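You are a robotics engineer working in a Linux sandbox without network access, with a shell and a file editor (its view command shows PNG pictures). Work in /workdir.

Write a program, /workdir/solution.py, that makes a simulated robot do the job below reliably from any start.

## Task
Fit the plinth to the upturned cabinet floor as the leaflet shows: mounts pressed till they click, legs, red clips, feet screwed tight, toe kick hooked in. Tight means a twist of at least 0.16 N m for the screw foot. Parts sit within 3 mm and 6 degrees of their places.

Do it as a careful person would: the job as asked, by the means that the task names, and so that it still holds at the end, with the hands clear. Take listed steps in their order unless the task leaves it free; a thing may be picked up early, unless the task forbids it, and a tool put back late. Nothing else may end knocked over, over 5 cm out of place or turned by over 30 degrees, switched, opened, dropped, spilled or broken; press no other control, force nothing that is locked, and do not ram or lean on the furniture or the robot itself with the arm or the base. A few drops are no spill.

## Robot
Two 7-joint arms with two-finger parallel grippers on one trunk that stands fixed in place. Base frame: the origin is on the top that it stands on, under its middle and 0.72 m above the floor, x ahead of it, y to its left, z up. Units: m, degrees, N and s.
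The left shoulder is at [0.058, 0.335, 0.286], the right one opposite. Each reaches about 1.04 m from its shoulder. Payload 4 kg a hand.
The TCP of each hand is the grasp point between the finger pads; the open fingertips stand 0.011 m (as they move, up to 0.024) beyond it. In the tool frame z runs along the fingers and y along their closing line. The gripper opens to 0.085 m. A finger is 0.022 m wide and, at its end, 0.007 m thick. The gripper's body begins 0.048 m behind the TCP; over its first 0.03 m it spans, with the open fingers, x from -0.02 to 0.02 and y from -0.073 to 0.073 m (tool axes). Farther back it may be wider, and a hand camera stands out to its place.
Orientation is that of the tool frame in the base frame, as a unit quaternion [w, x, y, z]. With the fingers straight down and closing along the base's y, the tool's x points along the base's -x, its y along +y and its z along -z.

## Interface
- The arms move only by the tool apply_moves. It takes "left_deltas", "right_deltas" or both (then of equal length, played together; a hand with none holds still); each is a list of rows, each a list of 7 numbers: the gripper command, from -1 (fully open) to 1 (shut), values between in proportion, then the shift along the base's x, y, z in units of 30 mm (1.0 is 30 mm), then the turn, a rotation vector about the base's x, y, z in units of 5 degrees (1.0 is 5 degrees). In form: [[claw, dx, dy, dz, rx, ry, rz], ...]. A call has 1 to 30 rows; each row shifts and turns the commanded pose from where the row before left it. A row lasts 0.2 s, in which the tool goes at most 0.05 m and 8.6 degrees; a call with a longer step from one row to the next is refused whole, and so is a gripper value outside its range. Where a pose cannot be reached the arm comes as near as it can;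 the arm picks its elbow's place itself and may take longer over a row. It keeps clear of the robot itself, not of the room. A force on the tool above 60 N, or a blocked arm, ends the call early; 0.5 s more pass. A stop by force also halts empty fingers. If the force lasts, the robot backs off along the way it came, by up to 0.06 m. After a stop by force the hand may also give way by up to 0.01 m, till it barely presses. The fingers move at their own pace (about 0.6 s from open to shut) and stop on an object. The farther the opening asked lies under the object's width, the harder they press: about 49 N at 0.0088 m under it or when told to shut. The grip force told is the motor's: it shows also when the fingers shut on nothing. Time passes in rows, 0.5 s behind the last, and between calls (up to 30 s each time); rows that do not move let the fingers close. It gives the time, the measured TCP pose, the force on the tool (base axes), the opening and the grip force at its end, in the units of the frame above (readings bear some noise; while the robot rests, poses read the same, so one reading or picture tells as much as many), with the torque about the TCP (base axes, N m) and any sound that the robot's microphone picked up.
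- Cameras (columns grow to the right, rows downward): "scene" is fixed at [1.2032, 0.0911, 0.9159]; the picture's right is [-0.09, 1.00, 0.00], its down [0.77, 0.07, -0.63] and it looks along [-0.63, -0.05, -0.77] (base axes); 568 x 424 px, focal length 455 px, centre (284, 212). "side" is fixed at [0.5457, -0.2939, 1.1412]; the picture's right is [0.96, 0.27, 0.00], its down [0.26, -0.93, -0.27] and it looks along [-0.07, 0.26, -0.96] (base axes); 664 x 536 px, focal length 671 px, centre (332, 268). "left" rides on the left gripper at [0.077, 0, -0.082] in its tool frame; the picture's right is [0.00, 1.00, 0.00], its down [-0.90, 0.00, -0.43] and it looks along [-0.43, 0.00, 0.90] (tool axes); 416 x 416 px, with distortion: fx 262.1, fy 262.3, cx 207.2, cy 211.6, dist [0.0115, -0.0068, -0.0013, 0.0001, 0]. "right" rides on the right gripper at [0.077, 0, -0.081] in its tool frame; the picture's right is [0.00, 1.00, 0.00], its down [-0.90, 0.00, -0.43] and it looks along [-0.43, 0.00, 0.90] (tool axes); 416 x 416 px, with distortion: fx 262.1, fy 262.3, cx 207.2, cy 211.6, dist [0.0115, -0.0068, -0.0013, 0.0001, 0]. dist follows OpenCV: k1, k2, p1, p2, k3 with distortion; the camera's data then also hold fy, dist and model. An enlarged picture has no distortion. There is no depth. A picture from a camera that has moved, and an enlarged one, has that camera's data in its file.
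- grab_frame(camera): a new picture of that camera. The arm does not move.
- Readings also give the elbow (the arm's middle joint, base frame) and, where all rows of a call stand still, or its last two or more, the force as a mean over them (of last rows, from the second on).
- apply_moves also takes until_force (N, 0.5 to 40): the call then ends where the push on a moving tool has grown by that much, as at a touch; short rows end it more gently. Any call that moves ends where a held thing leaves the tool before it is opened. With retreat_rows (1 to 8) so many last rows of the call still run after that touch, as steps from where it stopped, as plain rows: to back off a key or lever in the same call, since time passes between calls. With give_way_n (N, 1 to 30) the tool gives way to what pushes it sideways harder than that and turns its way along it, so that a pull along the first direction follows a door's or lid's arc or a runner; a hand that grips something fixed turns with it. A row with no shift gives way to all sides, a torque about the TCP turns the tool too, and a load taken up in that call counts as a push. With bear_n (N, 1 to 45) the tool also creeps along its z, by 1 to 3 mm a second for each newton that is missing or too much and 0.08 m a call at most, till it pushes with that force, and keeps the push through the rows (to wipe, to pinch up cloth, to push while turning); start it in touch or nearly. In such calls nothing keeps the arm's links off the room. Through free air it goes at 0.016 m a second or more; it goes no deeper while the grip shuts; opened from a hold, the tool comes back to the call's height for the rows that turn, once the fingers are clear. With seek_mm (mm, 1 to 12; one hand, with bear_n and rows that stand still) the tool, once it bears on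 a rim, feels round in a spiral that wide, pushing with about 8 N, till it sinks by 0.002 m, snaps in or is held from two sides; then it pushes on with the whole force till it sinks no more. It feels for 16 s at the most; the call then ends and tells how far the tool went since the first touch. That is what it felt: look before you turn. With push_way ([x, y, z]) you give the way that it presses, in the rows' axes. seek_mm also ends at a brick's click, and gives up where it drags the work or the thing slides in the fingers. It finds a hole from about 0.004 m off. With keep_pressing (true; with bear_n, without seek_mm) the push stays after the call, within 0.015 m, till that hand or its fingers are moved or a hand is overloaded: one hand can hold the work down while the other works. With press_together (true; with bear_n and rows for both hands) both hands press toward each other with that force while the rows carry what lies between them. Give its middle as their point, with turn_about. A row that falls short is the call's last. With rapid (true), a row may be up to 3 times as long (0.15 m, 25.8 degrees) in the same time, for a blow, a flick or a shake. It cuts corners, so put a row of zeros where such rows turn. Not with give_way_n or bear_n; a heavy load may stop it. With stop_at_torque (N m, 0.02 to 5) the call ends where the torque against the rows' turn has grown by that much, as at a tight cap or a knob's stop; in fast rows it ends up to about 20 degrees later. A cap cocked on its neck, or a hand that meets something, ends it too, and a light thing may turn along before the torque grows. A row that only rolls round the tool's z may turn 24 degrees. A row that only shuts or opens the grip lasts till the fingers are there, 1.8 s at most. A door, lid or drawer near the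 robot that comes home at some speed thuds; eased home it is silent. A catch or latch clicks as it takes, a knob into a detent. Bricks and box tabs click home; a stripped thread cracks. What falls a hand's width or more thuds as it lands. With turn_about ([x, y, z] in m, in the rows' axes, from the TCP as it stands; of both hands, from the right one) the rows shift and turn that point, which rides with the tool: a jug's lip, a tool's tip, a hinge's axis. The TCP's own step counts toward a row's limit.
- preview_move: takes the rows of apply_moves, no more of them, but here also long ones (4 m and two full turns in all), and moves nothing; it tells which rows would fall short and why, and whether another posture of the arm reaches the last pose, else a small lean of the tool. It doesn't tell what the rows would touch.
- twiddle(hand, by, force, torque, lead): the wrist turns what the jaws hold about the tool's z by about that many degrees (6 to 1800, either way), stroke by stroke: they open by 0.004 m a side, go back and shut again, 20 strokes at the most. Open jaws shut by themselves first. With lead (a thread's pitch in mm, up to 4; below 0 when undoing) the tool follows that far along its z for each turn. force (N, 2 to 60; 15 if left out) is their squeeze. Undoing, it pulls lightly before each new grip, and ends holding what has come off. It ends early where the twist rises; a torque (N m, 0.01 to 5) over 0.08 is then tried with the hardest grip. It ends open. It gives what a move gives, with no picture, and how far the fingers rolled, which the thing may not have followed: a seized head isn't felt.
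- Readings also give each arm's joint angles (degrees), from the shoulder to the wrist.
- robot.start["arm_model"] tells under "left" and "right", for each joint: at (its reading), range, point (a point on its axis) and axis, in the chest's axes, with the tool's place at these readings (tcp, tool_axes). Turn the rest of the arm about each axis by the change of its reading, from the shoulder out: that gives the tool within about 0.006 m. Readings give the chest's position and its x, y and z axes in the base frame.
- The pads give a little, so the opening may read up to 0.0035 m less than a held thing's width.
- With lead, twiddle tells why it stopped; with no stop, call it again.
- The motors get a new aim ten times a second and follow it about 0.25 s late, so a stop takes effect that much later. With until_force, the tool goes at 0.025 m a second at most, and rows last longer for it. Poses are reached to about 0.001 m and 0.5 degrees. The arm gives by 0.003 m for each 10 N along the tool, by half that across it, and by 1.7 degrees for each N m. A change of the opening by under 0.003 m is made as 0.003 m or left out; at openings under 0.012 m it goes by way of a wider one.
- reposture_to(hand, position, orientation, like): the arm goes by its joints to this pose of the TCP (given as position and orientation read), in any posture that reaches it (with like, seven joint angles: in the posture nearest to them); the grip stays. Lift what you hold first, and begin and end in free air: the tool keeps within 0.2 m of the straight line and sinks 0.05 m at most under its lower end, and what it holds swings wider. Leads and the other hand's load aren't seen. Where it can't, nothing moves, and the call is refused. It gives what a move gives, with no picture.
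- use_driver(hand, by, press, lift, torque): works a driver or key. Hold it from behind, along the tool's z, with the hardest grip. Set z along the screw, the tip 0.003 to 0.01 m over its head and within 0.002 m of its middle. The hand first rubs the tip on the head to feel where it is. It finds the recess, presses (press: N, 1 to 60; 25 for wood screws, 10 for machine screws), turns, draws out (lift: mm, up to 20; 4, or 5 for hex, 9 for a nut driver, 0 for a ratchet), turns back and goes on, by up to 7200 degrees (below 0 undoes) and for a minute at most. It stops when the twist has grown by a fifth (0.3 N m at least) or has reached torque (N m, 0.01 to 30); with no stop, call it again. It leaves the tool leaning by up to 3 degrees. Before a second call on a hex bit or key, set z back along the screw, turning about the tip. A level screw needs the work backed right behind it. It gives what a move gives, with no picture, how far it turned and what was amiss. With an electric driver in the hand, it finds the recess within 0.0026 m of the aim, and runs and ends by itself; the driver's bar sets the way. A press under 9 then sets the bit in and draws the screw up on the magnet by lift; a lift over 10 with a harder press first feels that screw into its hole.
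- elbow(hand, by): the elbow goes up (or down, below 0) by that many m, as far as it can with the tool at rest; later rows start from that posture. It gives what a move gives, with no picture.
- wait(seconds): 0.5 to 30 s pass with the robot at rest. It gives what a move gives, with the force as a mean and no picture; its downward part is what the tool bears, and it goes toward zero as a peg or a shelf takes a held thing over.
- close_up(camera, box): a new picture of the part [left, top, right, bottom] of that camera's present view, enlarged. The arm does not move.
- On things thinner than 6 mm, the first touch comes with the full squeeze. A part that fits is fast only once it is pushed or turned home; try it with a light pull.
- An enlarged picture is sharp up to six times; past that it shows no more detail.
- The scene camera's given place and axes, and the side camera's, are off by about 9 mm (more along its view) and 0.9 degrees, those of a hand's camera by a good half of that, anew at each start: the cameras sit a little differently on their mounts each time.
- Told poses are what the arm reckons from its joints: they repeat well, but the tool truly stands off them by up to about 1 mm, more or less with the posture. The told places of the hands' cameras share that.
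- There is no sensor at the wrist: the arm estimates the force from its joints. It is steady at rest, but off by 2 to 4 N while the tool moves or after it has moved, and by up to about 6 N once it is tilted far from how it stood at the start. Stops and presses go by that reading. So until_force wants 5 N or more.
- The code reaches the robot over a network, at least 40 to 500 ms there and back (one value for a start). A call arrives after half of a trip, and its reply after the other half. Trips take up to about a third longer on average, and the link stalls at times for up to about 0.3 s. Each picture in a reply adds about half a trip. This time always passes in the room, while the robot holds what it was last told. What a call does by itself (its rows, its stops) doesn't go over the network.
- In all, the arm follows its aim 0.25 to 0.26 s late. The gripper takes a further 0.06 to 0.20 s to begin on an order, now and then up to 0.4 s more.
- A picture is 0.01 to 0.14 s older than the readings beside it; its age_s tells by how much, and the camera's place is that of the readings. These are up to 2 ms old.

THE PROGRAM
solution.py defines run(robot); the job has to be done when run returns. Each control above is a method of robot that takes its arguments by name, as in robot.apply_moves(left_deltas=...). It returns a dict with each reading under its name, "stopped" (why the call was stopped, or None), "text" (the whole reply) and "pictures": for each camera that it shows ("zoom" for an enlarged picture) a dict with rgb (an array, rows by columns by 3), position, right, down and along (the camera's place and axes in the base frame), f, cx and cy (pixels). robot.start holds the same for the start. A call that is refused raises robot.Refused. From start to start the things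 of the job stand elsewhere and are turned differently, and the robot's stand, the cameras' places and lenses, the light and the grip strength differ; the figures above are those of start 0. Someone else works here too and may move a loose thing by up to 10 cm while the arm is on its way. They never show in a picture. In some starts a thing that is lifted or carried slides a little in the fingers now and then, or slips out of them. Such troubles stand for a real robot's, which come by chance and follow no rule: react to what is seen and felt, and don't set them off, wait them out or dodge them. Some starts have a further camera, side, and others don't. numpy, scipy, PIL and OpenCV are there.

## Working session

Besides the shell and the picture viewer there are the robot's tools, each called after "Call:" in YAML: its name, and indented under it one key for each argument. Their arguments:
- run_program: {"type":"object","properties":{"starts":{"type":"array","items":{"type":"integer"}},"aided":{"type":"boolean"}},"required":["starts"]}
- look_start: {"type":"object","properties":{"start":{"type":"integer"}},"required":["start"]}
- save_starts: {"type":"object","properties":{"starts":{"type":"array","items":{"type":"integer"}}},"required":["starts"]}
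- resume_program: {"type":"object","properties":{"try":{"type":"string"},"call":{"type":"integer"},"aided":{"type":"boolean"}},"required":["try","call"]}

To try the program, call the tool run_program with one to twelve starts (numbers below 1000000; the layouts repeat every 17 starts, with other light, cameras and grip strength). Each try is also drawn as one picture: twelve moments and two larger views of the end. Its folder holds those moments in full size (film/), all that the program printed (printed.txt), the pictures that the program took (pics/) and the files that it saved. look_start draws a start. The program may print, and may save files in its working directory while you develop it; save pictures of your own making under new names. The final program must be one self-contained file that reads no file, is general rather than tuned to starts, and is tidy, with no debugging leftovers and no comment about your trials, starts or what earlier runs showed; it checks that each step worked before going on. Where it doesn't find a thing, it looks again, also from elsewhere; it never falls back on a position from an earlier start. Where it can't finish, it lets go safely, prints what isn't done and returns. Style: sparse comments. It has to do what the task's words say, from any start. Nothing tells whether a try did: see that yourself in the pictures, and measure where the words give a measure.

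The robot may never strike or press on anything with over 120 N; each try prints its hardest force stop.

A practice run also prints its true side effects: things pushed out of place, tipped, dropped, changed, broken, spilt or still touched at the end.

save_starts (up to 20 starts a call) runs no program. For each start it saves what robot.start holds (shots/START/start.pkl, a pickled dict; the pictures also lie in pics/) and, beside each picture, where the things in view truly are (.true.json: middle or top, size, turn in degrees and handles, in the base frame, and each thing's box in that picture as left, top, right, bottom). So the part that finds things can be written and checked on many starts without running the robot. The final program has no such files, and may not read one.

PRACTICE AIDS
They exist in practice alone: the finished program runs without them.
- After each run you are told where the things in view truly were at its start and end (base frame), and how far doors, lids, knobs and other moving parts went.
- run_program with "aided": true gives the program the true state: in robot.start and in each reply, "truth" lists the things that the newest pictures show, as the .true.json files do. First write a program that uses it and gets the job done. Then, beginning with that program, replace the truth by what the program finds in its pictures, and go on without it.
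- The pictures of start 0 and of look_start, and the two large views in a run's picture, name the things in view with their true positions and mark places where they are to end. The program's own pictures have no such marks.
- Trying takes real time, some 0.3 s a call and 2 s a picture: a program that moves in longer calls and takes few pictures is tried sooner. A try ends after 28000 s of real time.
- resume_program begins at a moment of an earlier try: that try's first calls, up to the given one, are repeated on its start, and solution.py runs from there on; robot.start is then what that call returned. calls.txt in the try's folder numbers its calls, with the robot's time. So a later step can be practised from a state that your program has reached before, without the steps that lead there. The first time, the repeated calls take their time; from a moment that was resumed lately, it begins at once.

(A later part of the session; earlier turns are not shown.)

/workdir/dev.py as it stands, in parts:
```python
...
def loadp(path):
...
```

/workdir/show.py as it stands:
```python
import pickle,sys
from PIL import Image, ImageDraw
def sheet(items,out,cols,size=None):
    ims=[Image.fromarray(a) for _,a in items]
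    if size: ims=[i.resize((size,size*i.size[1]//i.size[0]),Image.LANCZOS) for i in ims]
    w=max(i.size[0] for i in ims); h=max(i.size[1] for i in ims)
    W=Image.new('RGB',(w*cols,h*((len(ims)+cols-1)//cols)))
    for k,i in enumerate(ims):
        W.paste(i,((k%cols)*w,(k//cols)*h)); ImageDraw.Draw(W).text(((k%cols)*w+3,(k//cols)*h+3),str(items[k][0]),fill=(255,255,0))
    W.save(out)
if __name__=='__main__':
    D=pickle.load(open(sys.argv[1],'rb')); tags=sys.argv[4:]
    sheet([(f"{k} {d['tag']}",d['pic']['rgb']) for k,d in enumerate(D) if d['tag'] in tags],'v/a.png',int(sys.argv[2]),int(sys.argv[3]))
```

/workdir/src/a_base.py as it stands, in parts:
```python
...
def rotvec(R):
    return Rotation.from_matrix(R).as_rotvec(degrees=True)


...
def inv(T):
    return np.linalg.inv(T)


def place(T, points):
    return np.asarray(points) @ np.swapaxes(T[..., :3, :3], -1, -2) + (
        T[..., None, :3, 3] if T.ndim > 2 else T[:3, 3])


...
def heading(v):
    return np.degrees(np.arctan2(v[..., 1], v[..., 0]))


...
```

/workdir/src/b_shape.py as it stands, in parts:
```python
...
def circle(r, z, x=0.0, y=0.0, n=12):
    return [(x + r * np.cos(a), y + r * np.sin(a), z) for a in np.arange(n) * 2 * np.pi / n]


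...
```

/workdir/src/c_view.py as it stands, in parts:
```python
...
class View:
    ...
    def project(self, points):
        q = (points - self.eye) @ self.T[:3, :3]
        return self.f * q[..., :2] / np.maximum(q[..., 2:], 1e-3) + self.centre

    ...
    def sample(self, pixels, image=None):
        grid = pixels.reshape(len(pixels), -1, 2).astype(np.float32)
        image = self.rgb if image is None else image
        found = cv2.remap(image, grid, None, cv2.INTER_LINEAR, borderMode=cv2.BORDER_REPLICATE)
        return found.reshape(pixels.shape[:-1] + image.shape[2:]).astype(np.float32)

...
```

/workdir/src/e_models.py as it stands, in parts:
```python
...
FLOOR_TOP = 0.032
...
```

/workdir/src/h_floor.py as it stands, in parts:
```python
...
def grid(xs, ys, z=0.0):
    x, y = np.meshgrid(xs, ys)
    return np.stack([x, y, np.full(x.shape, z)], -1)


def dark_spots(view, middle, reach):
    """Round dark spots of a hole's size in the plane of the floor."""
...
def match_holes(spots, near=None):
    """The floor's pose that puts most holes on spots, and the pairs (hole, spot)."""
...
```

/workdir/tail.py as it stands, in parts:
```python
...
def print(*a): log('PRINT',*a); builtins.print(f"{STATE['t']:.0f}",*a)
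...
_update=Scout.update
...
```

Call:
run_program:
  starts: [34,35,37,40,43,46,49,67]
  aided: true

```text
start 34: the program ran to its end; ended at 2067 s after 739 calls; force stops 0; side effects: none; picture: runs/017_start34/film.png
truly, at the start (base frame, m): square plinth leg middle [0.569, 0.216, 0.056], turned 45.0 degrees; square plinth leg middle [0.736, 0.465, 0.013], turned 59.0 degrees; square plinth leg middle [0.826, 0.198, 0.056], turned 126.0 degrees; square plinth leg middle [0.653, 0.126, 0.056], turned 151.0 degrees; toe kick clip middle [0.834, 0.321, 0.008], turned -22.0 degrees; toe kick clip middle [0.754, 0.386, 0.016], turned 130.0 degrees; toe kick middle [0.383, 0.105, 0.063], turned 45.0 degrees; leg mount middle [0.18, -0.298, 0.032], turned 133.0 degrees; leg mount middle [0.235, -0.38, 0.023], turned -154.0 degrees; leg mount middle [0.247, -0.255, 0.034], turned 45.0 degrees; leg mount middle [0.113, -0.116, 0.023], turned 169.0 degrees; screw foot middle [0.107, -0.231, 0.028], turned 160.0 degrees; screw foot middle [0.214, -0.098, 0.028], turned 173.0 degrees; screw foot middle [0.73, 0.209, 0.028], turned 102.0 degrees; screw foot middle [0.832, 0.101, 0.014], turned -74.0 degrees; plinth leaflet middle [0.265, 0.266, 0.133], turned 44.0 degrees
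truly, at the end (base frame, m): square plinth leg middle [0.535, 0.116, 0.079], turned 45.0 degrees; square plinth leg middle [0.371, -0.045, 0.079], turned 45.0 degrees; square plinth leg middle [0.449, -0.123, 0.079], turned 44.0 degrees; square plinth leg middle [0.612, 0.038, 0.079], turned 134.0 degrees; toe kick clip middle [0.456, -0.131, 0.064], turned 43.0 degrees; toe kick clip middle [0.62, 0.03, 0.064], turned 44.0 degrees; toe kick middle [0.559, -0.072, 0.081], turned 45.0 degrees; leg mount middle [0.612, 0.038, 0.038], turned -135.0 degrees; leg mount middle [0.535, 0.117, 0.038], turned -135.0 degrees; leg mount middle [0.449, -0.123, 0.038], turned 45.0 degrees; leg mount middle [0.371, -0.045, 0.038], turned -136.0 degrees; screw foot middle [0.535, 0.116, 0.121], turned -1.0 degrees; screw foot middle [0.449, -0.123, 0.121], turned -34.0 degrees; screw foot middle [0.612, 0.038, 0.121], turned 90.0 degrees; screw foot middle [0.371, -0.045, 0.121], turned 28.0 degrees
699 Trying again: the left hand missed the clip.
769 Trying again: reposture_to was refused: it found no way there; nothing moved.
771 Trying again: reposture_to was refused: it found no way there; nothing moved.
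772 Trying again: reposture_to was refused: it found no way there; nothing moved.
774 Trying again: reposture_to was refused: it found no way there; nothing moved.
776 Trying again: reposture_to was refused: it found no way there; nothing moved.
778 Trying again: reposture_to was refused: it found no way there; nothing moved.
780 Trying again: reposture_to was refused: it found no way there; nothing moved.
782 Trying again: reposture_to was refused: it found no way there; nothing moved.

start 35: the program ran to its end; ended at 2406 s after 1426 calls; force stops 0; side effects: none; picture: runs/017_start35/film.png
truly, at the start (base frame, m): square plinth leg middle [0.569, 0.216, 0.056], turned 45.0 degrees; square plinth leg middle [0.831, 0.21, 0.056], turned -26.0 degrees; square plinth leg middle [0.754, 0.426, 0.013], turned 132.0 degrees; square plinth leg middle [0.651, 0.401, 0.056], turned -65.0 degrees; toe kick clip middle [0.759, 0.031, 0.015], turned -54.0 degrees; toe kick clip middle [0.548, 0.285, 0.022], turned 21.0 degrees; toe kick middle [0.353, 0.125, 0.049], turned -134.0 degrees; leg mount middle [0.143, -0.069, 0.019], turned 117.0 degrees; leg mount middle [0.409, -0.192, 0.03], turned 152.0 degrees; leg mount middle [0.175, -0.279, 0.032], turned 131.0 degrees; leg mount middle [0.318, -0.184, 0.034], turned 45.0 degrees; screw foot middle [0.182, -0.003, 0.014], turned -56.0 degrees; screw foot middle [0.184, -0.184, 0.028], turned -130.0 degrees; screw foot middle [0.679, 0.245, 0.028], turned -58.0 degrees; screw foot middle [0.689, 0.088, 0.028], turned 118.0 degrees; plinth leaflet middle [0.208, 0.237, 0.133], turned 46.0 degrees
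truly, at the end (base frame, m): square plinth leg middle [0.569, 0.216, 0.056], turned 45.0 degrees; square plinth leg middle [0.831, 0.21, 0.056], turned -26.0 degrees; square plinth leg middle [0.754, 0.426, 0.013], turned 132.0 degrees; square plinth leg middle [0.651, 0.401, 0.056], turned -65.0 degrees; toe kick clip middle [0.759, 0.031, 0.015], turned -54.0 degrees; toe kick clip middle [0.548, 0.285, 0.022], turned 21.0 degrees; toe kick middle [0.353, 0.125, 0.049], turned -134.0 degrees; leg mount middle [0.143, -0.069, 0.019], turned 117.0 degrees; leg mount middle [0.409, -0.192, 0.03], turned 152.0 degrees; leg mount middle [0.175, -0.279, 0.032], turned 131.0 degrees; leg mount middle [0.318, -0.184, 0.034], turned 45.0 degrees; screw foot middle [0.182, -0.003, 0.014], turned -56.0 degrees; screw foot middle [0.184, -0.184, 0.028], turned -130.0 degrees; screw foot middle [0.679, 0.245, 0.028], turned -58.0 degrees; screw foot middle [0.689, 0.088, 0.028], turned 118.0 degrees
277 Trying again: the mount has moved.
362 Trying again: the mount has moved.
514 Trying again: the mount has moved.
588 Trying again: the mount has moved.
672 Trying again: the mount has moved.
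755 Trying again: the mount has moved.
837 Trying again: the mount has moved.
921 Trying again: the mount has moved.
1005 Trying again: the mount has moved.
1088 Trying again: the mount has moved.
1172 Trying again: the mount has moved.
1255 Trying again: the mount has moved.
1338 Trying again: the mount has moved.
1423 Trying again: the mount has moved.
1503 Trying again: the mount has moved.
1582 Trying again: the mount has moved.
1661 Trying again: the mount has moved.
1744 Trying again: the mount has moved.
1829 Trying again: the mount has moved.
1913 Trying again: the mount has moved.
1993 Trying again: the mount has moved.
2073 Trying again: the mount has moved.
2152 Trying again: the mount has moved.
2235 Trying again: the mount has moved.
2319 Trying again: the mount has moved.
2401 Stopped: the mount has moved. Not done: mount, mount, mount, mount, leg, leg, leg, leg, clip, clip, foot, foot, foot, foot, toe kick.

start 37: the program ran to its end; ended at 1774 s after 683 calls; force stops 0; side effects: none; picture: runs/017_start37/film.png
truly, at the start (base frame, m): square plinth leg middle [0.569, 0.216, 0.056], turned 45.0 degrees; square plinth leg middle [0.631, 0.365, 0.056], turned 130.0 degrees; square plinth leg middle [0.531, 0.355, 0.013], turned -113.0 degrees; square plinth leg middle [0.668, 0.397, 0.056], turned -98.0 degrees; toe kick clip middle [0.768, 0.038, 0.016], turned -12.0 degrees; toe kick clip middle [0.757, 0.157, 0.022], turned 104.0 degrees; toe kick middle [0.383, 0.105, 0.063], turned 45.0 degrees; leg mount middle [0.114, -0.251, 0.024], turned 52.0 degrees; leg mount middle [0.074, -0.157, 0.023], turned 118.0 degrees; leg mount middle [0.188, -0.022, 0.016], turned -142.0 degrees; leg mount middle [0.175,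 -0.292, 0.032], turned -59.0 degrees; screw foot middle [0.267, -0.111, 0.028], turned -165.0 degrees; screw foot middle [0.174, -0.429, 0.014], turned 19.0 degrees; screw foot middle [0.7, 0.219, 0.028], turned 45.0 degrees; screw foot middle [0.812, 0.231, 0.028], turned 138.0 degrees; upturned cabinet floor middle [0.499, -0.011, 0.023], turned 45.0 degrees
truly, at the end (base frame, m): square plinth leg middle [0.535, 0.117, 0.079], turned 46.0 degrees; square plinth leg middle [0.449, -0.124, 0.079], turned 44.0 degrees; square plinth leg middle [0.371, -0.045, 0.079], turned 135.0 degrees; square plinth leg middle [0.612, 0.038, 0.079], turned -135.0 degrees; toe kick clip middle [0.62, 0.03, 0.064], turned 45.0 degrees; toe kick clip middle [0.456, -0.131, 0.064], turned 44.0 degrees; toe kick middle [0.559, -0.072, 0.081], turned 45.0 degrees; leg mount middle [0.371, -0.045, 0.038], turned 45.0 degrees; leg mount middle [0.449, -0.123, 0.038], turned -135.0 degrees; leg mount middle [0.535, 0.117, 0.038], turned -135.0 degrees; leg mount middle [0.612, 0.038, 0.038], turned 45.0 degrees; screw foot middle [0.449, -0.124, 0.121], turned -9.0 degrees; screw foot middle [0.535, 0.117, 0.121], turned -13.0 degrees; screw foot middle [0.612, 0.038, 0.121], turned 105.0 degrees; screw foot middle [0.371, -0.045, 0.121], turned 151.0 degrees
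1421 Trying again: reposture_to was refused: it found no way there; nothing moved.
1476 Trying again: reposture_to was refused: it found no way there; nothing moved.
1478 Trying again: reposture_to was refused: it found no way there; nothing moved.
1479 Trying again: reposture_to was refused: it found no way there; nothing moved.
1480 Trying again: reposture_to was refused: it found no way there; nothing moved.
1482 Trying again: reposture_to was refused: it found no way there; nothing moved.

start 40: the program ran to its end; ended at 1684 s after 634 calls; force stops 0; side effects: none; picture: runs/017_start40/film.png
truly, at the start (base frame, m): square plinth leg middle [0.569, 0.216, 0.056], turned 45.0 degrees; square plinth leg middle [0.713, 0.162, 0.056], turned 33.0 degrees; square plinth leg middle [0.669, 0.129, 0.056], turned 97.0 degrees; square plinth leg middle [0.636, 0.395, 0.056], turned -132.0 degrees; toe kick clip middle [0.558, 0.311, 0.022], turned -54.0 degrees; toe kick clip middle [0.843, 0.234, 0.022], turned -31.0 degrees; toe kick middle [0.383, 0.105, 0.063], turned 45.0 degrees; leg mount middle [0.257, -0.376, 0.032], turned 94.0 degrees; leg mount middle [0.378, -0.244, 0.034], turned 45.0 degrees; leg mount middle [0.206, -0.206, 0.03], turned -136.0 degrees; leg mount middle [0.318, -0.184, 0.034], turned 45.0 degrees; screw foot middle [0.066, -0.069, 0.014], turned -57.0 degrees; screw foot middle [0.245, -0.081, 0.028], turned -61.0 degrees; screw foot middle [0.69, 0.229, 0.028], turned 108.0 degrees; screw foot middle [0.468, 0.305, 0.014], turned 120.0 degrees; plinth leaflet middle [0.222, 0.245, 0.133], turned 47.0 degrees
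truly, at the end (base frame, m): square plinth leg middle [0.535, 0.116, 0.079], turned 46.0 degrees; square plinth leg middle [0.612, 0.038, 0.079], turned 44.0 degrees; square plinth leg middle [0.371, -0.046, 0.079], turned 46.0 degrees; square plinth leg middle [0.449, -0.124, 0.079], turned 135.0 degrees; toe kick clip middle [0.619, 0.03, 0.064], turned 44.0 degrees; toe kick clip middle [0.456, -0.132, 0.064], turned 45.0 degrees; toe kick middle [0.559, -0.072, 0.081], turned 45.0 degrees; leg mount middle [0.535, 0.116, 0.038], turned -135.0 degrees; leg mount middle [0.612, 0.038, 0.038], turned 45.0 degrees; leg mount middle [0.371, -0.046, 0.038], turned -135.0 degrees; leg mount middle [0.448, -0.124, 0.038], turned 45.0 degrees; screw foot middle [0.535, 0.116, 0.121], turned 21.0 degrees; screw foot middle [0.371, -0.046, 0.121], turned -61.0 degrees; screw foot middle [0.612, 0.038, 0.121], turned -168.0 degrees; screw foot middle [0.449, -0.124, 0.121], turned -16.0 degrees
1340 Trying again: reposture_to was refused: it found no way there; nothing moved.
1383 Trying again: reposture_to was refused: it found no way there; nothing moved.
1384 Trying again: reposture_to was refused: it found no way there; nothing moved.
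1386 Trying again: reposture_to was refused: it found no way there; nothing moved.
1387 Trying again: reposture_to was refused: it found no way there; nothing moved.

start 43: the program ran to its end; ended at 2573 s after 1137 calls; force stops 0; side effects: none; picture: runs/017_start43/film.png
truly, at the start (base frame, m): square plinth leg middle [0.569, 0.216, 0.056], turned 45.0 degrees; square plinth leg middle [0.825, 0.26, 0.056], turned 31.0 degrees; square plinth leg middle [0.527, 0.392, 0.013], turned -115.0 degrees; square plinth leg middle [0.45, 0.281, 0.013], turned 83.0 degrees; toe kick clip middle [0.652, 0.167, 0.022], turned 60.0 degrees; toe kick clip middle [0.741, 0.408, 0.015], turned -61.0 degrees; toe kick middle [0.383, 0.105, 0.063], turned 45.0 degrees; leg mount middle [0.281, -0.14, 0.03], turned 44.0 degrees; leg mount middle [0.169, -0.118, 0.032], turned 117.0 degrees; leg mount middle [0.253, -0.398, 0.023], turned 71.0 degrees; leg mount middle [0.13, -0.223, 0.032], turned -12.0 degrees; screw foot middle [0.09, -0.13, 0.021], turned -135.0 degrees; screw foot middle [0.154, 0.001, 0.014], turned 177.0 degrees; screw foot middle [0.722, 0.213, 0.028], turned -100.0 degrees; screw foot middle [0.708, 0.086, 0.028], turned 138.0 degrees; plinth leaflet middle [0.223, 0.239, 0.133], turned 45.0 degrees
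truly, at the end (base frame, m): square plinth leg middle [0.371, -0.045, 0.079], turned 44.0 degrees; square plinth leg middle [0.448, -0.124, 0.079], turned -45.0 degrees; square plinth leg middle [0.612, 0.038, 0.079], turned 136.0 degrees; square plinth leg middle [0.535, 0.116, 0.079], turned -135.0 degrees; toe kick clip middle [0.619, 0.031, 0.064], turned 46.0 degrees; toe kick clip middle [0.456, -0.131, 0.064], turned 45.0 degrees; toe kick middle [0.559, -0.071, 0.081], turned 45.0 degrees; leg mount middle [0.612, 0.038, 0.038], turned -135.0 degrees; leg mount middle [0.535, 0.116, 0.038], turned -135.0 degrees; leg mount middle [0.449, -0.124, 0.038], turned 45.0 degrees; leg mount middle [0.371, -0.045, 0.038], turned 45.0 degrees; screw foot middle [0.448, -0.124, 0.121], turned 1.0 degrees; screw foot middle [0.612, 0.038, 0.121], turned -126.0 degrees; screw foot middle [0.371, -0.045, 0.121], turned -139.0 degrees; screw foot middle [0.535, 0.116, 0.121], turned 158.0 degrees
370 Trying again: the leg is not seen in its place.
620 Trying again: the leg did not go in.
737 Trying again: the leg did not go in.
1604 Trying again: the foot has turned in the fingers.

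start 46: the program ran to its end; ended at 919 s after 650 calls; force stops 0; side effects: plinth mount4 on the floor; picture: runs/017_start46/film.png
truly, at the start (base frame, m): square plinth leg middle [0.45, 0.255, 0.056], turned 90.0 degrees; square plinth leg middle [0.729, 0.256, 0.042], turned -1.0 degrees; square plinth leg middle [0.65, 0.442, 0.056], turned -164.0 degrees; square plinth leg middle [0.352, 0.293, 0.042], turned -64.0 degrees; toe kick clip middle [0.531, 0.435, 0.022], turned -114.0 degrees; toe kick clip middle [0.605, 0.504, 0.008], turned -76.0 degrees; toe kick middle [0.396, 0.045, 0.063], turned 90.0 degrees; leg mount middle [0.64, -0.305, 0.034], turned 90.0 degrees; leg mount middle [0.356, -0.24, 0.023], turned -38.0 degrees; leg mount middle [0.418, -0.348, 0.032], turned -39.0 degrees; leg mount middle [0.621, -0.427, 0.016], turned 20.0 degrees; screw foot middle [0.449, -0.248, 0.028], turned -15.0 degrees; screw foot middle [0.506, -0.371, 0.028], turned 93.0 degrees; screw foot middle [0.556, 0.359, 0.028], turned -149.0 degrees; screw foot middle [0.356, 0.378, 0.021], turned 89.0 degrees; upturned cabinet floor middle [0.56, 0.045, 0.023], turned 90.0 degrees
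truly, at the end (base frame, m): square plinth leg middle [0.45, 0.255, 0.056], turned 90.0 degrees; square plinth leg middle [0.729, 0.256, 0.042], turned -1.0 degrees; square plinth leg middle [0.65, 0.442, 0.056], turned -164.0 degrees; square plinth leg middle [0.352, 0.293, 0.042], turned -64.0 degrees; toe kick clip middle [0.531, 0.435, 0.022], turned -114.0 degrees; toe kick clip middle [0.605, 0.504, 0.008], turned -76.0 degrees; toe kick middle [0.396, 0.045, 0.063], turned 90.0 degrees; leg mount middle [0.606, -0.07, 0.038], turned 90.0 degrees; leg mount middle [0.495, 0.16, 0.038], turned 90.0 degrees; leg mount middle [0.496, -0.07, 0.038], turned -90.0 degrees; leg mount middle [0.585, -0.212, -0.702], turned 38.0 degrees; screw foot middle [0.449, -0.248, 0.028], turned -15.0 degrees; screw foot middle [0.506, -0.371, 0.028], turned 93.0 degrees; screw foot middle [0.556, 0.359, 0.028], turned -149.0 degrees; screw foot middle [0.356, 0.378, 0.021], turned 89.0 degrees; painted trim middle [0.37, 0.86, 0.189], turned -90.0 degrees
312 Trying again: the mount slipped out of the right hand.
894 Stopped: a mount was not found. Not done: mount, leg, leg, leg, leg, clip, clip, foot, foot, foot, foot, toe kick.

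start 49: the program ran to its end; ended at 2023 s after 1294 calls; force stops 0; side effects: none; picture: runs/017_start49/film.png
truly, at the start (base frame, m): square plinth leg middle [0.569, 0.216, 0.056], turned 45.0 degrees; square plinth leg middle [0.768, 0.119, 0.056], turned -161.0 degrees; square plinth leg middle [0.528, 0.279, 0.056], turned 130.0 degrees; square plinth leg middle [0.517, 0.334, 0.042], turned 60.0 degrees; toe kick clip middle [0.726, 0.068, 0.022], turned 104.0 degrees; toe kick clip middle [0.638, 0.173, 0.022], turned -29.0 degrees; toe kick middle [0.383, 0.105, 0.063], turned 45.0 degrees; leg mount middle [0.25, -0.359, 0.032], turned -63.0 degrees; leg mount middle [0.378, -0.244, 0.034], turned 45.0 degrees; leg mount middle [0.115, -0.087, 0.016], turned -168.0 degrees; leg mount middle [0.18, -0.017, 0.021], turned 25.0 degrees; screw foot middle [0.124, -0.229, 0.028], turned 155.0 degrees; screw foot middle [0.284, -0.152, 0.028], turned 134.0 degrees; screw foot middle [0.733, 0.192, 0.028], turned -152.0 degrees; screw foot middle [0.826, 0.281, 0.028], turned 119.0 degrees; plinth leaflet middle [0.242, 0.228, 0.133], turned 50.0 degrees
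truly, at the end (base frame, m): square plinth leg middle [0.568, 0.217, 0.056], turned 45.0 degrees; square plinth leg middle [0.766, 0.119, 0.056], turned -162.0 degrees; square plinth leg middle [0.527, 0.28, 0.056], turned 130.0 degrees; square plinth leg middle [0.517, 0.334, 0.042], turned 60.0 degrees; toe kick clip middle [0.724, 0.068, 0.022], turned 103.0 degrees; toe kick clip middle [0.637, 0.174, 0.022], turned -29.0 degrees; toe kick middle [0.381, 0.108, 0.063], turned 45.0 degrees; leg mount middle [0.246, -0.355, 0.032], turned -64.0 degrees; leg mount middle [0.375, -0.242, 0.034], turned 45.0 degrees; leg mount middle [0.116, -0.084, 0.016], turned -168.0 degrees; leg mount middle [0.18, -0.017, 0.021], turned 25.0 degrees; screw foot middle [0.121, -0.225, 0.028], turned 154.0 degrees; screw foot middle [0.281, -0.149, 0.028], turned 133.0 degrees; screw foot middle [0.732, 0.193, 0.028], turned -152.0 degrees; screw foot middle [0.825, 0.282, 0.028], turned 118.0 degrees
223 Trying again: the mount has moved.
292 Trying again: the mount has moved.
356 Trying again: the mount has moved.
407 Trying again: no way to take a mount.
464 Trying again: the mount has moved.
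510 Trying again: the mount has moved.
569 Trying again: the mount has moved.
640 Trying again: the left hand missed the mount.
695 Trying again: the mount has moved.
752 Trying again: the mount has moved.
808 Trying again: the mount has moved.
920 Trying again: the mount has moved.
991 Trying again: the mount has moved.
1066 Trying again: the mount has moved.
1183 Trying again: the mount has moved.
1255 Trying again: the mount has moved.
1330 Trying again: the mount has moved.
1450 Trying again: the mount has moved.
1497 Trying again: the mount has moved.
1553 Trying again: the mount has moved.
1667 Trying again: the mount has moved.
1718 Trying again: the mount has moved.
1792 Trying again: the mount has moved.
1851 Trying again: the mount has moved.
1906 Trying again: the mount has moved.
2018 Stopped: the mount has moved. Not done: mount, mount, mount, mount, leg, leg, leg, leg, clip, clip, foot, foot, foot, foot, toe kick.

start 67: the program did not end by itself; ended at 85 s after 116 calls; force stops 0; side effects: none; picture: runs/017_start67/film.png
truly, at the start (base frame, m): square plinth leg middle [0.569, 0.216, 0.056], turned 45.0 degrees; square plinth leg middle [0.511, 0.33, 0.042], turned -32.0 degrees; square plinth leg middle [0.694, 0.437, 0.042], turned -37.0 degrees; square plinth leg middle [0.563, 0.297, 0.056], turned -62.0 degrees; toe kick clip middle [0.652, 0.128, 0.022], turned 148.0 degrees; toe kick clip middle [0.815, 0.208, 0.022], turned 169.0 degrees; toe kick middle [0.383, 0.105, 0.063], turned 45.0 degrees; leg mount middle [0.216, -0.418, 0.018], turned 135.0 degrees; leg mount middle [0.378, -0.244, 0.034], turned 45.0 degrees; leg mount middle [0.197, -0.205, 0.032], turned 148.0 degrees; leg mount middle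 [0.141, -0.039, 0.016], turned 66.0 degrees; screw foot middle [0.088, -0.165, 0.028], turned 112.0 degrees; screw foot middle [0.305, -0.106, 0.028], turned 169.0 degrees; screw foot middle [0.697, 0.24, 0.028], turned 18.0 degrees; screw foot middle [0.757, 0.378, 0.014], turned -4.0 degrees; plinth leaflet middle [0.227, 0.251, 0.133], turned 41.0 degrees
truly, at the end (base frame, m): square plinth leg middle [0.569, 0.216, 0.056], turned 45.0 degrees; square plinth leg middle [0.511, 0.33, 0.042], turned -32.0 degrees; square plinth leg middle [0.694, 0.437, 0.042], turned -37.0 degrees; square plinth leg middle [0.563, 0.297, 0.056], turned -62.0 degrees; toe kick clip middle [0.652, 0.128, 0.022], turned 148.0 degrees; toe kick clip middle [0.815, 0.208, 0.022], turned 169.0 degrees; toe kick middle [0.383, 0.105, 0.063], turned 45.0 degrees; leg mount middle [0.216, -0.418, 0.018], turned 135.0 degrees; leg mount middle [0.378, -0.244, 0.034], turned 45.0 degrees; leg mount middle [0.197, -0.205, 0.032], turned 148.0 degrees; leg mount middle [0.141, -0.039, 0.016], turned 66.0 degrees; screw foot middle [0.088, -0.165, 0.028], turned 112.0 degrees; screw foot middle [0.305, -0.106, 0.028], turned 169.0 degrees; screw foot middle [0.697, 0.24, 0.028], turned 18.0 degrees; screw foot middle [0.757, 0.378, 0.014], turned -4.0 degrees; upturned cabinet floor middle [0.499, -0.011, 0.023], turned 45.0 degrees
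```

```bash
cd /workdir; pkill -f "sleep 60"; pkill -f "while true" ; awk 'NR%2==1' mem.log | awk '{print $1,$2,$3}' | head -12 | tr '\n' ';'; tail -2 mem.log; for s in 34 35 37 40 43 46 49 67; do echo "$s: $(grep '==' runs/017_start$s/log.txt | tail -1) | $(tail -1 runs/017_start$s/log.txt | cut -c1-100)"; done; cat runs/017_start67/printed.txt | tail -5; tail -3 runs/017_start67/mycalls.txt; dmesg 2>/dev/null | tail -3
```

```text
10:30:51 349 3635;10:31:51 574 3410;10:32:51 1503 2480;10:33:51 1603 2380;10:34:51 3176 807;10:35:51 3132 852;10:36:51 3243 741;10:37:51 2899 1085;10:38:51 2883 1100;10:39:51 2855 1129;10:40:51 2866 1118;10:41:51 2849 1134;12:26:41 297 3687
 12:26:41 up 10:20,  0 users,  load average: 0.00, 0.00, 0.00
34: [2038s #722] == real 3005 cpu 143 rss 823 | [2058s #737] END real 3026 cpu 146 done 15
35: [2393s #1420] == real 3340 cpu 1043 rss 889 | [2401s #1424] PRINT Stopped: the mount has moved. Not done: mount, mount, mount, mount, leg, leg, le
37: [1753s #668] == real 2716 cpu 138 rss 823 | [1764s #681] END real 2732 cpu 141 done 15
40: [1659s #617] == real 2598 cpu 157 rss 823 | [1676s #632] END real 2619 cpu 161 done 15
43: [2541s #1114] == real 3706 cpu 265 rss 823 | [2566s #1135] END real 3738 cpu 269 done 15
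46: [419s #262] == real 683 cpu 78 rss 836 | [894s #648] PRINT Stopped: a mount was not found. Not done: mount, leg, leg, leg, leg, clip, clip, f
49: [1947s #1255] == real 2941 cpu 918 rss 825 | [2018s #1292] PRINT Stopped: the mount has moved. Not done: mount, mount, mount, mount, leg, leg, le
67:  | 
[85s #114]    close_up  {'camera': 'left'}  
[85s #115]    close_up  {'camera': 'left'}  
[85s #116]    close_up  {'camera': 'left'}  
```

```bash
cd /workdir && head -16 runs/017_start35/log.txt | cut -c1-700; echo; head -40 runs/017_start49/log.txt | cut -c1-700
```

```text
[170s #147] update cpu 109 missing 14 gone [] new [('toe kick', [-7, 207, 50], 0)]
[204s #148] == real 445 cpu 130 rss 889
[204s #148] rescan [  0. -30.   0.]
[230s #188] update cpu 53 missing 10 gone [] new [('mount', [-418, 39, 32], 0), ('clip', [224, -157, 15], 27), ('leg', [490, 128, 13], 90), ('leg', [391, -79, 56], 0)]
[277s #192]   confirm mount ok col 0.87 out 0.42 w 1.0 moved [ -4.1 -17.9  -0.6] [-0.3  3.  -3.4] err [ 3.9 -6.7 -0.7] tilt 2.9/0 yaw -3.8
[277s #192] PRINT Trying again: the mount has moved.
[277s #192] rescan [-418.3   38.9   31.9]
[305s #232]   update mount NONE col 0.48 out 0.28 w 4.0 moved [-3.4 -8.3 -5.2] [-5.8  6.4 -0.3] err [ 4.6  2.9 -5.3] tilt 8.5/0 yaw -0.7
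[305s #232] update cpu 31 missing 4 gone ['mount'] new [('foot', [205, -65, 28], 0), ('foot', [308, 53, 28], 1), ('mount', [-195, -66, 23], 151), ('foot', [-226, 239, -11], 179), ('clip', [248, 184, 22], 1), ('leg', [400, 183, 56], 0), ('leg', [210, 110, 56], 1)]
[347s #233] == real 668 cpu 221 rss 889
[362s #237]   confirm mount NONE col 0.56 out 0.22 w 0.8 moved [-18.8  -8.6  -0.5] [-0.8 -0.2  4.7] err [-12.5  -1.6  -7.2] tilt 150.7/30 yaw 4.8
[362s #237] PRINT Trying again: the mount has moved.
[362s #237] rescan [-195.2  -66.2   23.3]
[391s #277]   update mount NONE col 0.51 out 0.36 w 4.5 moved [-0.4 -0.   0.5] [ 0.2  1.5 -0.7] err [ 5.9  6.9 -6.2] tilt 150.9/30 yaw -0.6
[391s #277] update cpu 39 missing 5 gone ['mount'] new []
[434s #278] == real 794 cpu 266 rss 889

[128s #147] update cpu 73 missing 15 gone [] new []
[160s #148] == real 410 cpu 90 rss 825
[160s #148] rescan [  0. -30.   0.]
[178s #175] update cpu 41 missing 6 gone [] new [('mount', [-364, 233, -12], 26), ('foot', [-276, 54, 13], 18), ('foot', [299, -15, 12], 1), ('mount', [-417, -70, 36], 46), ('foot', [439, -26, 30], 0), ('mount', [578, -75, 2], 96), ('mount', [-247, 227, 29], 130), ('leg', [206, 116, 32], 1), ('foot', [-434, 105, 29], 2)]
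[223s #182]   confirm mount NONE col -0.16 out 0.06 w 1.0 moved [-17.4   1.1  -2.4] [-0.9 -1.4 18.5] err [12.9  8.2  1.1] tilt 46.8/0 yaw 28.1
[223s #182] PRINT Trying again: the mount has moved.
[223s #182] rescan [-417.1  -70.2   35.5]
[246s #213]   update mount NONE col -0.00 out 0.16 w 1.9 moved [-2.9  0.7 -1.6] [-20.1  -5.5  18. ] err [-22.7 -18.7 -29.1] tilt 46.6/30 yaw 8.6
[246s #213]   update mount NONE col 0.27 out 0.15 w 3.8 moved [-12.9  -6.5  -8.9] [ 5.2 -1.6  2.6] err [17.4  0.6 -5.4] tilt 50.7/0 yaw 12.0
[246s #213]   update mount NONE col 0.61 out 0.21 w 0.2 moved [ 8.2  6.6 -0.8] [ 7.6  7.9 -8.9] err [ 7.7 -0.9  6.8] tilt 140.6/102 yaw -31.9
[246s #213]   update foot NONE col -0.05 out 0.19 w 3.0 moved [-6.5  5.4 -4.6] [-20.7  12.3   5.1] err [ -4.7  -6.2 -19.3] tilt 16.3/0 yaw 0.0
[246s #213]   update foot NONE col 0.03 out 0.18 w 2.9 moved [-12.5   5.5  -9.9] [  9.  -14.1   0.5] err [ 4.6 -9.8 -8.5] tilt 16.9/0 yaw 0.0
[246s #213] update cpu 25 missing 5 gone ['mount', 'foot', 'mount', 'foot'] new [('clip', [247, 31, 30], 70), ('clip', [209, -101, 25], 0), ('leg', [226, 183, 57], 0), ('leg', [314, 168, 134], 29), ('leg', [288, -102, 52], 179)]
[275s #214] == real 582 cpu 162 rss 825
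[292s #221]   confirm mount NONE col 0.92 out 0.10 w 1.0 moved [-2.9 18.8  2.6] [-1.  -2.2  1.1] err [-3.4 11.4 10.1] tilt 127.5/102 yaw -15.9
[292s #221] PRINT Trying again: the mount has moved.
[292s #221] rescan [-246.9  227.1   28.6]
[325s #254]   update mount NONE col 0.52 out 0.19 w 3.4 moved [-4.3  9.  -6.9] [18.3  8.3  1.6] err [-4.8  1.5  0.6] tilt 147.8/102 yaw -28.4
[325s #254]   update clip NONE col 0.70 out 0.33 w 1.0 moved [ 7.5  2.5 10.5] [-0.9  0.6 -0. ] err [26.4 21.1 19.4] tilt 69.9/0 yaw -11.2
[325s #254] update cpu 20 missing 3 gone ['mount', 'clip'] new [('foot', [-449, 126, 10], 1), ('foot', [-446, -56, 20], 107), ('mount', [-238, -81, 46], 84), ('clip', [231, 41, 12], 2)]
[348s #255] == real 688 cpu 188 rss 825
[356s #259]   confirm mount NONE col -0.24 out 0.17 w 0.9 moved [ -1.9 -10.6  -1. ] [ -3.2 -10.9  -8.8] err [33.2  2.6 10.8] tilt 94.7/0 yaw 7.3
[356s #259] PRINT Trying again: the mount has moved.
[356s #259] rescan [-238.5  -81.    45.7]
[382s #290]   update mount NONE col 0.26 out 0.24 w 3.5 moved [-10.7  -6.8  -8.8] [-4.2 -5.6 -8.8] err [24.5  6.4  3. ] tilt 91.0/0 yaw 4.5
[382s #290]   update leg NONE col 0.78 out 0.30 w 1.8 moved [-16.2  -5.9 -13. ] [-0.8  7.1  1.5] err [  3.3  16.3 -16.7] tilt 172.2/0 yaw 5.1
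[382s #290]   update clip NONE col 0.08 out 0.52 w 2.0 moved [-2.1  0.4 -0.5] [ 0.1  0.1 -0.2] err [14.4 19.2  2.2] tilt 0.1/0 yaw 2.3
[382s #290]   update foot NONE col 0.27 out 0.46 w 1.7 moved [-1.2  0.1 -1.1] [ 0.4 -0.1 -0. ] err [ 6.9 21.4  1.1] tilt 0.6/0 yaw 0.0
[382s #290]   update foot NONE col -0.14 out 0.44 w 1.6 moved [-0.   0.2  0. ] [-1.1 -0.4  0. ] err [ -6.4 -15.8 -18.3] tilt 0.5/0 yaw 0.0
[382s #290]   update foot NONE col 0.81 out 0.31 w 2.1 moved [-12.5  -9.1  -6.7] [-1.  -3.6 12.1] err [ 117.1 -147.3  -14.6] tilt 107.1/0 yaw 0.0
[382s #290] update cpu 22 missing 8 gone ['foot', 'clip', 'leg', 'foot', 'foot', 'mount'] new [('leg', [264, -91, 38], 106)]
[407s #291] == real 775 cpu 214 rss 825
[407s #291] PRINT Trying again: no way to take a mount.
[407s #291] rescan [577.8 -74.6   2.2]
[433s #321]   update mount NONE col -1.00 out 0.04 w 3.0 moved [ 6.7 -1.3 -5.6] [-0.9 -7.   4.5] err [595.  612.3 -37.4] tilt 101.6/0 yaw 12.7
[433s #321]   update foot NONE col 0.42 out 0.37 w 1.3 moved [-0.7  0.2  0.5] [-0.6  0.8  0. ] err [ -3.5  16.3 -15.4] tilt 0.8/0 yaw 0.0
[433s #321] update cpu 17 missing 6 gone ['foot', 'mount'] new [('mount', [-437, -62, 23], 0), ('clip', [208, -99, 25], 0), ('mount', [-218, -87, 54], 99), ('mount', [-297, 203, 39], 121)]
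[454s #322] == real 841 cpu 233 rss 825
[464s #327]   confirm mount NONE col 0.18 out 0.04 w 1.0 moved [-18.3  -3.5  -0.6] [ 4.9  1.2 -1.9] err [-3.6 -9.3 -9.8] tilt 5.2/0 yaw -0.2
[464s #327] PRINT Trying again: the mount has moved.
```

```bash
cd /workdir && cat > t15.py <<'EOF'
from dev import *
run=sys.argv[1]; f=sorted(glob.glob(f'runs/{run}/p*_update.pkl'))[0]; D=loadp(f); vs=D['views']; J=D['jig']
print('jig',J[:3,3],heading(J[:3,0]),[ (t['centre'],t['yaw']) for t in D['truth'] if 'floor' in t['name']])
for c in {v.camera for v in vs}:
    M=inv(c.told)@c.mount; print(c.name,M[:3,3]*1e3,rotvec(M[:3,:3]))
items=[]
for v in vs:
    v.T=v.tool@v.camera.told
    sp=dark_spots(v,J[:3,3],.23); T,pairs=match_holes(sp,J) if len(sp) else (None,[])
    print(v.camera.name,v.size,len(sp),len(pairs))
    st=np.arange(-.2,.2,.001); im=v.sample(v.project(place(J,grid(st,st*.7,FLOOR_TOP).reshape(-1,3)).reshape(400,400,3))).astype(np.uint8)
    for p in place(inv(J),sp): cv2.circle(im,(int(p[0]*1000+200),int(p[1]*1000/.7+200)),10,(255,0,0),1)
    items.append((f'{v.camera.name} {len(pairs)}',im))
sheet(items,'v/a.png',6,300)
EOF
python3 t15.py 017_start35
```

```text
jig [ 0.5071 -0.0005  0.    ] 44.83056573131753 [([0.499, -0.011, 0.023], 45.0)]
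scene [ 4.1809  0.1242 -0.1214] [ 1.0464  0.4466 -0.0285]
side [ 3.066  -0.9862 -1.529 ] [0.2415 0.7139 0.1465]
right [  9.6177 -23.4215  -1.1111] [-1.6742 -0.9079  0.8044]
left [ 1.9418 -2.578   9.1031] [-0.6124  1.5187  0.7483]
scene [1704 1272] 8 8
side [1992 1608] 8 8
right [1248 1248] 4 4
right [1248 1248] 4 4
right [1248 1248] 7 7
right [832 832] 8 8
right [832 832] 9 8
right [832 832] 8 8
right [832 832] 9 8
right [832 832] 9 8
left [1248 1248] 3 3
left [1248 1248] 6 6
left [1248 1248] 1 0
left [832 832] 9 8
left [832 832] 8 8
left [832 832] 8 8
left [832 832] 9 8
```

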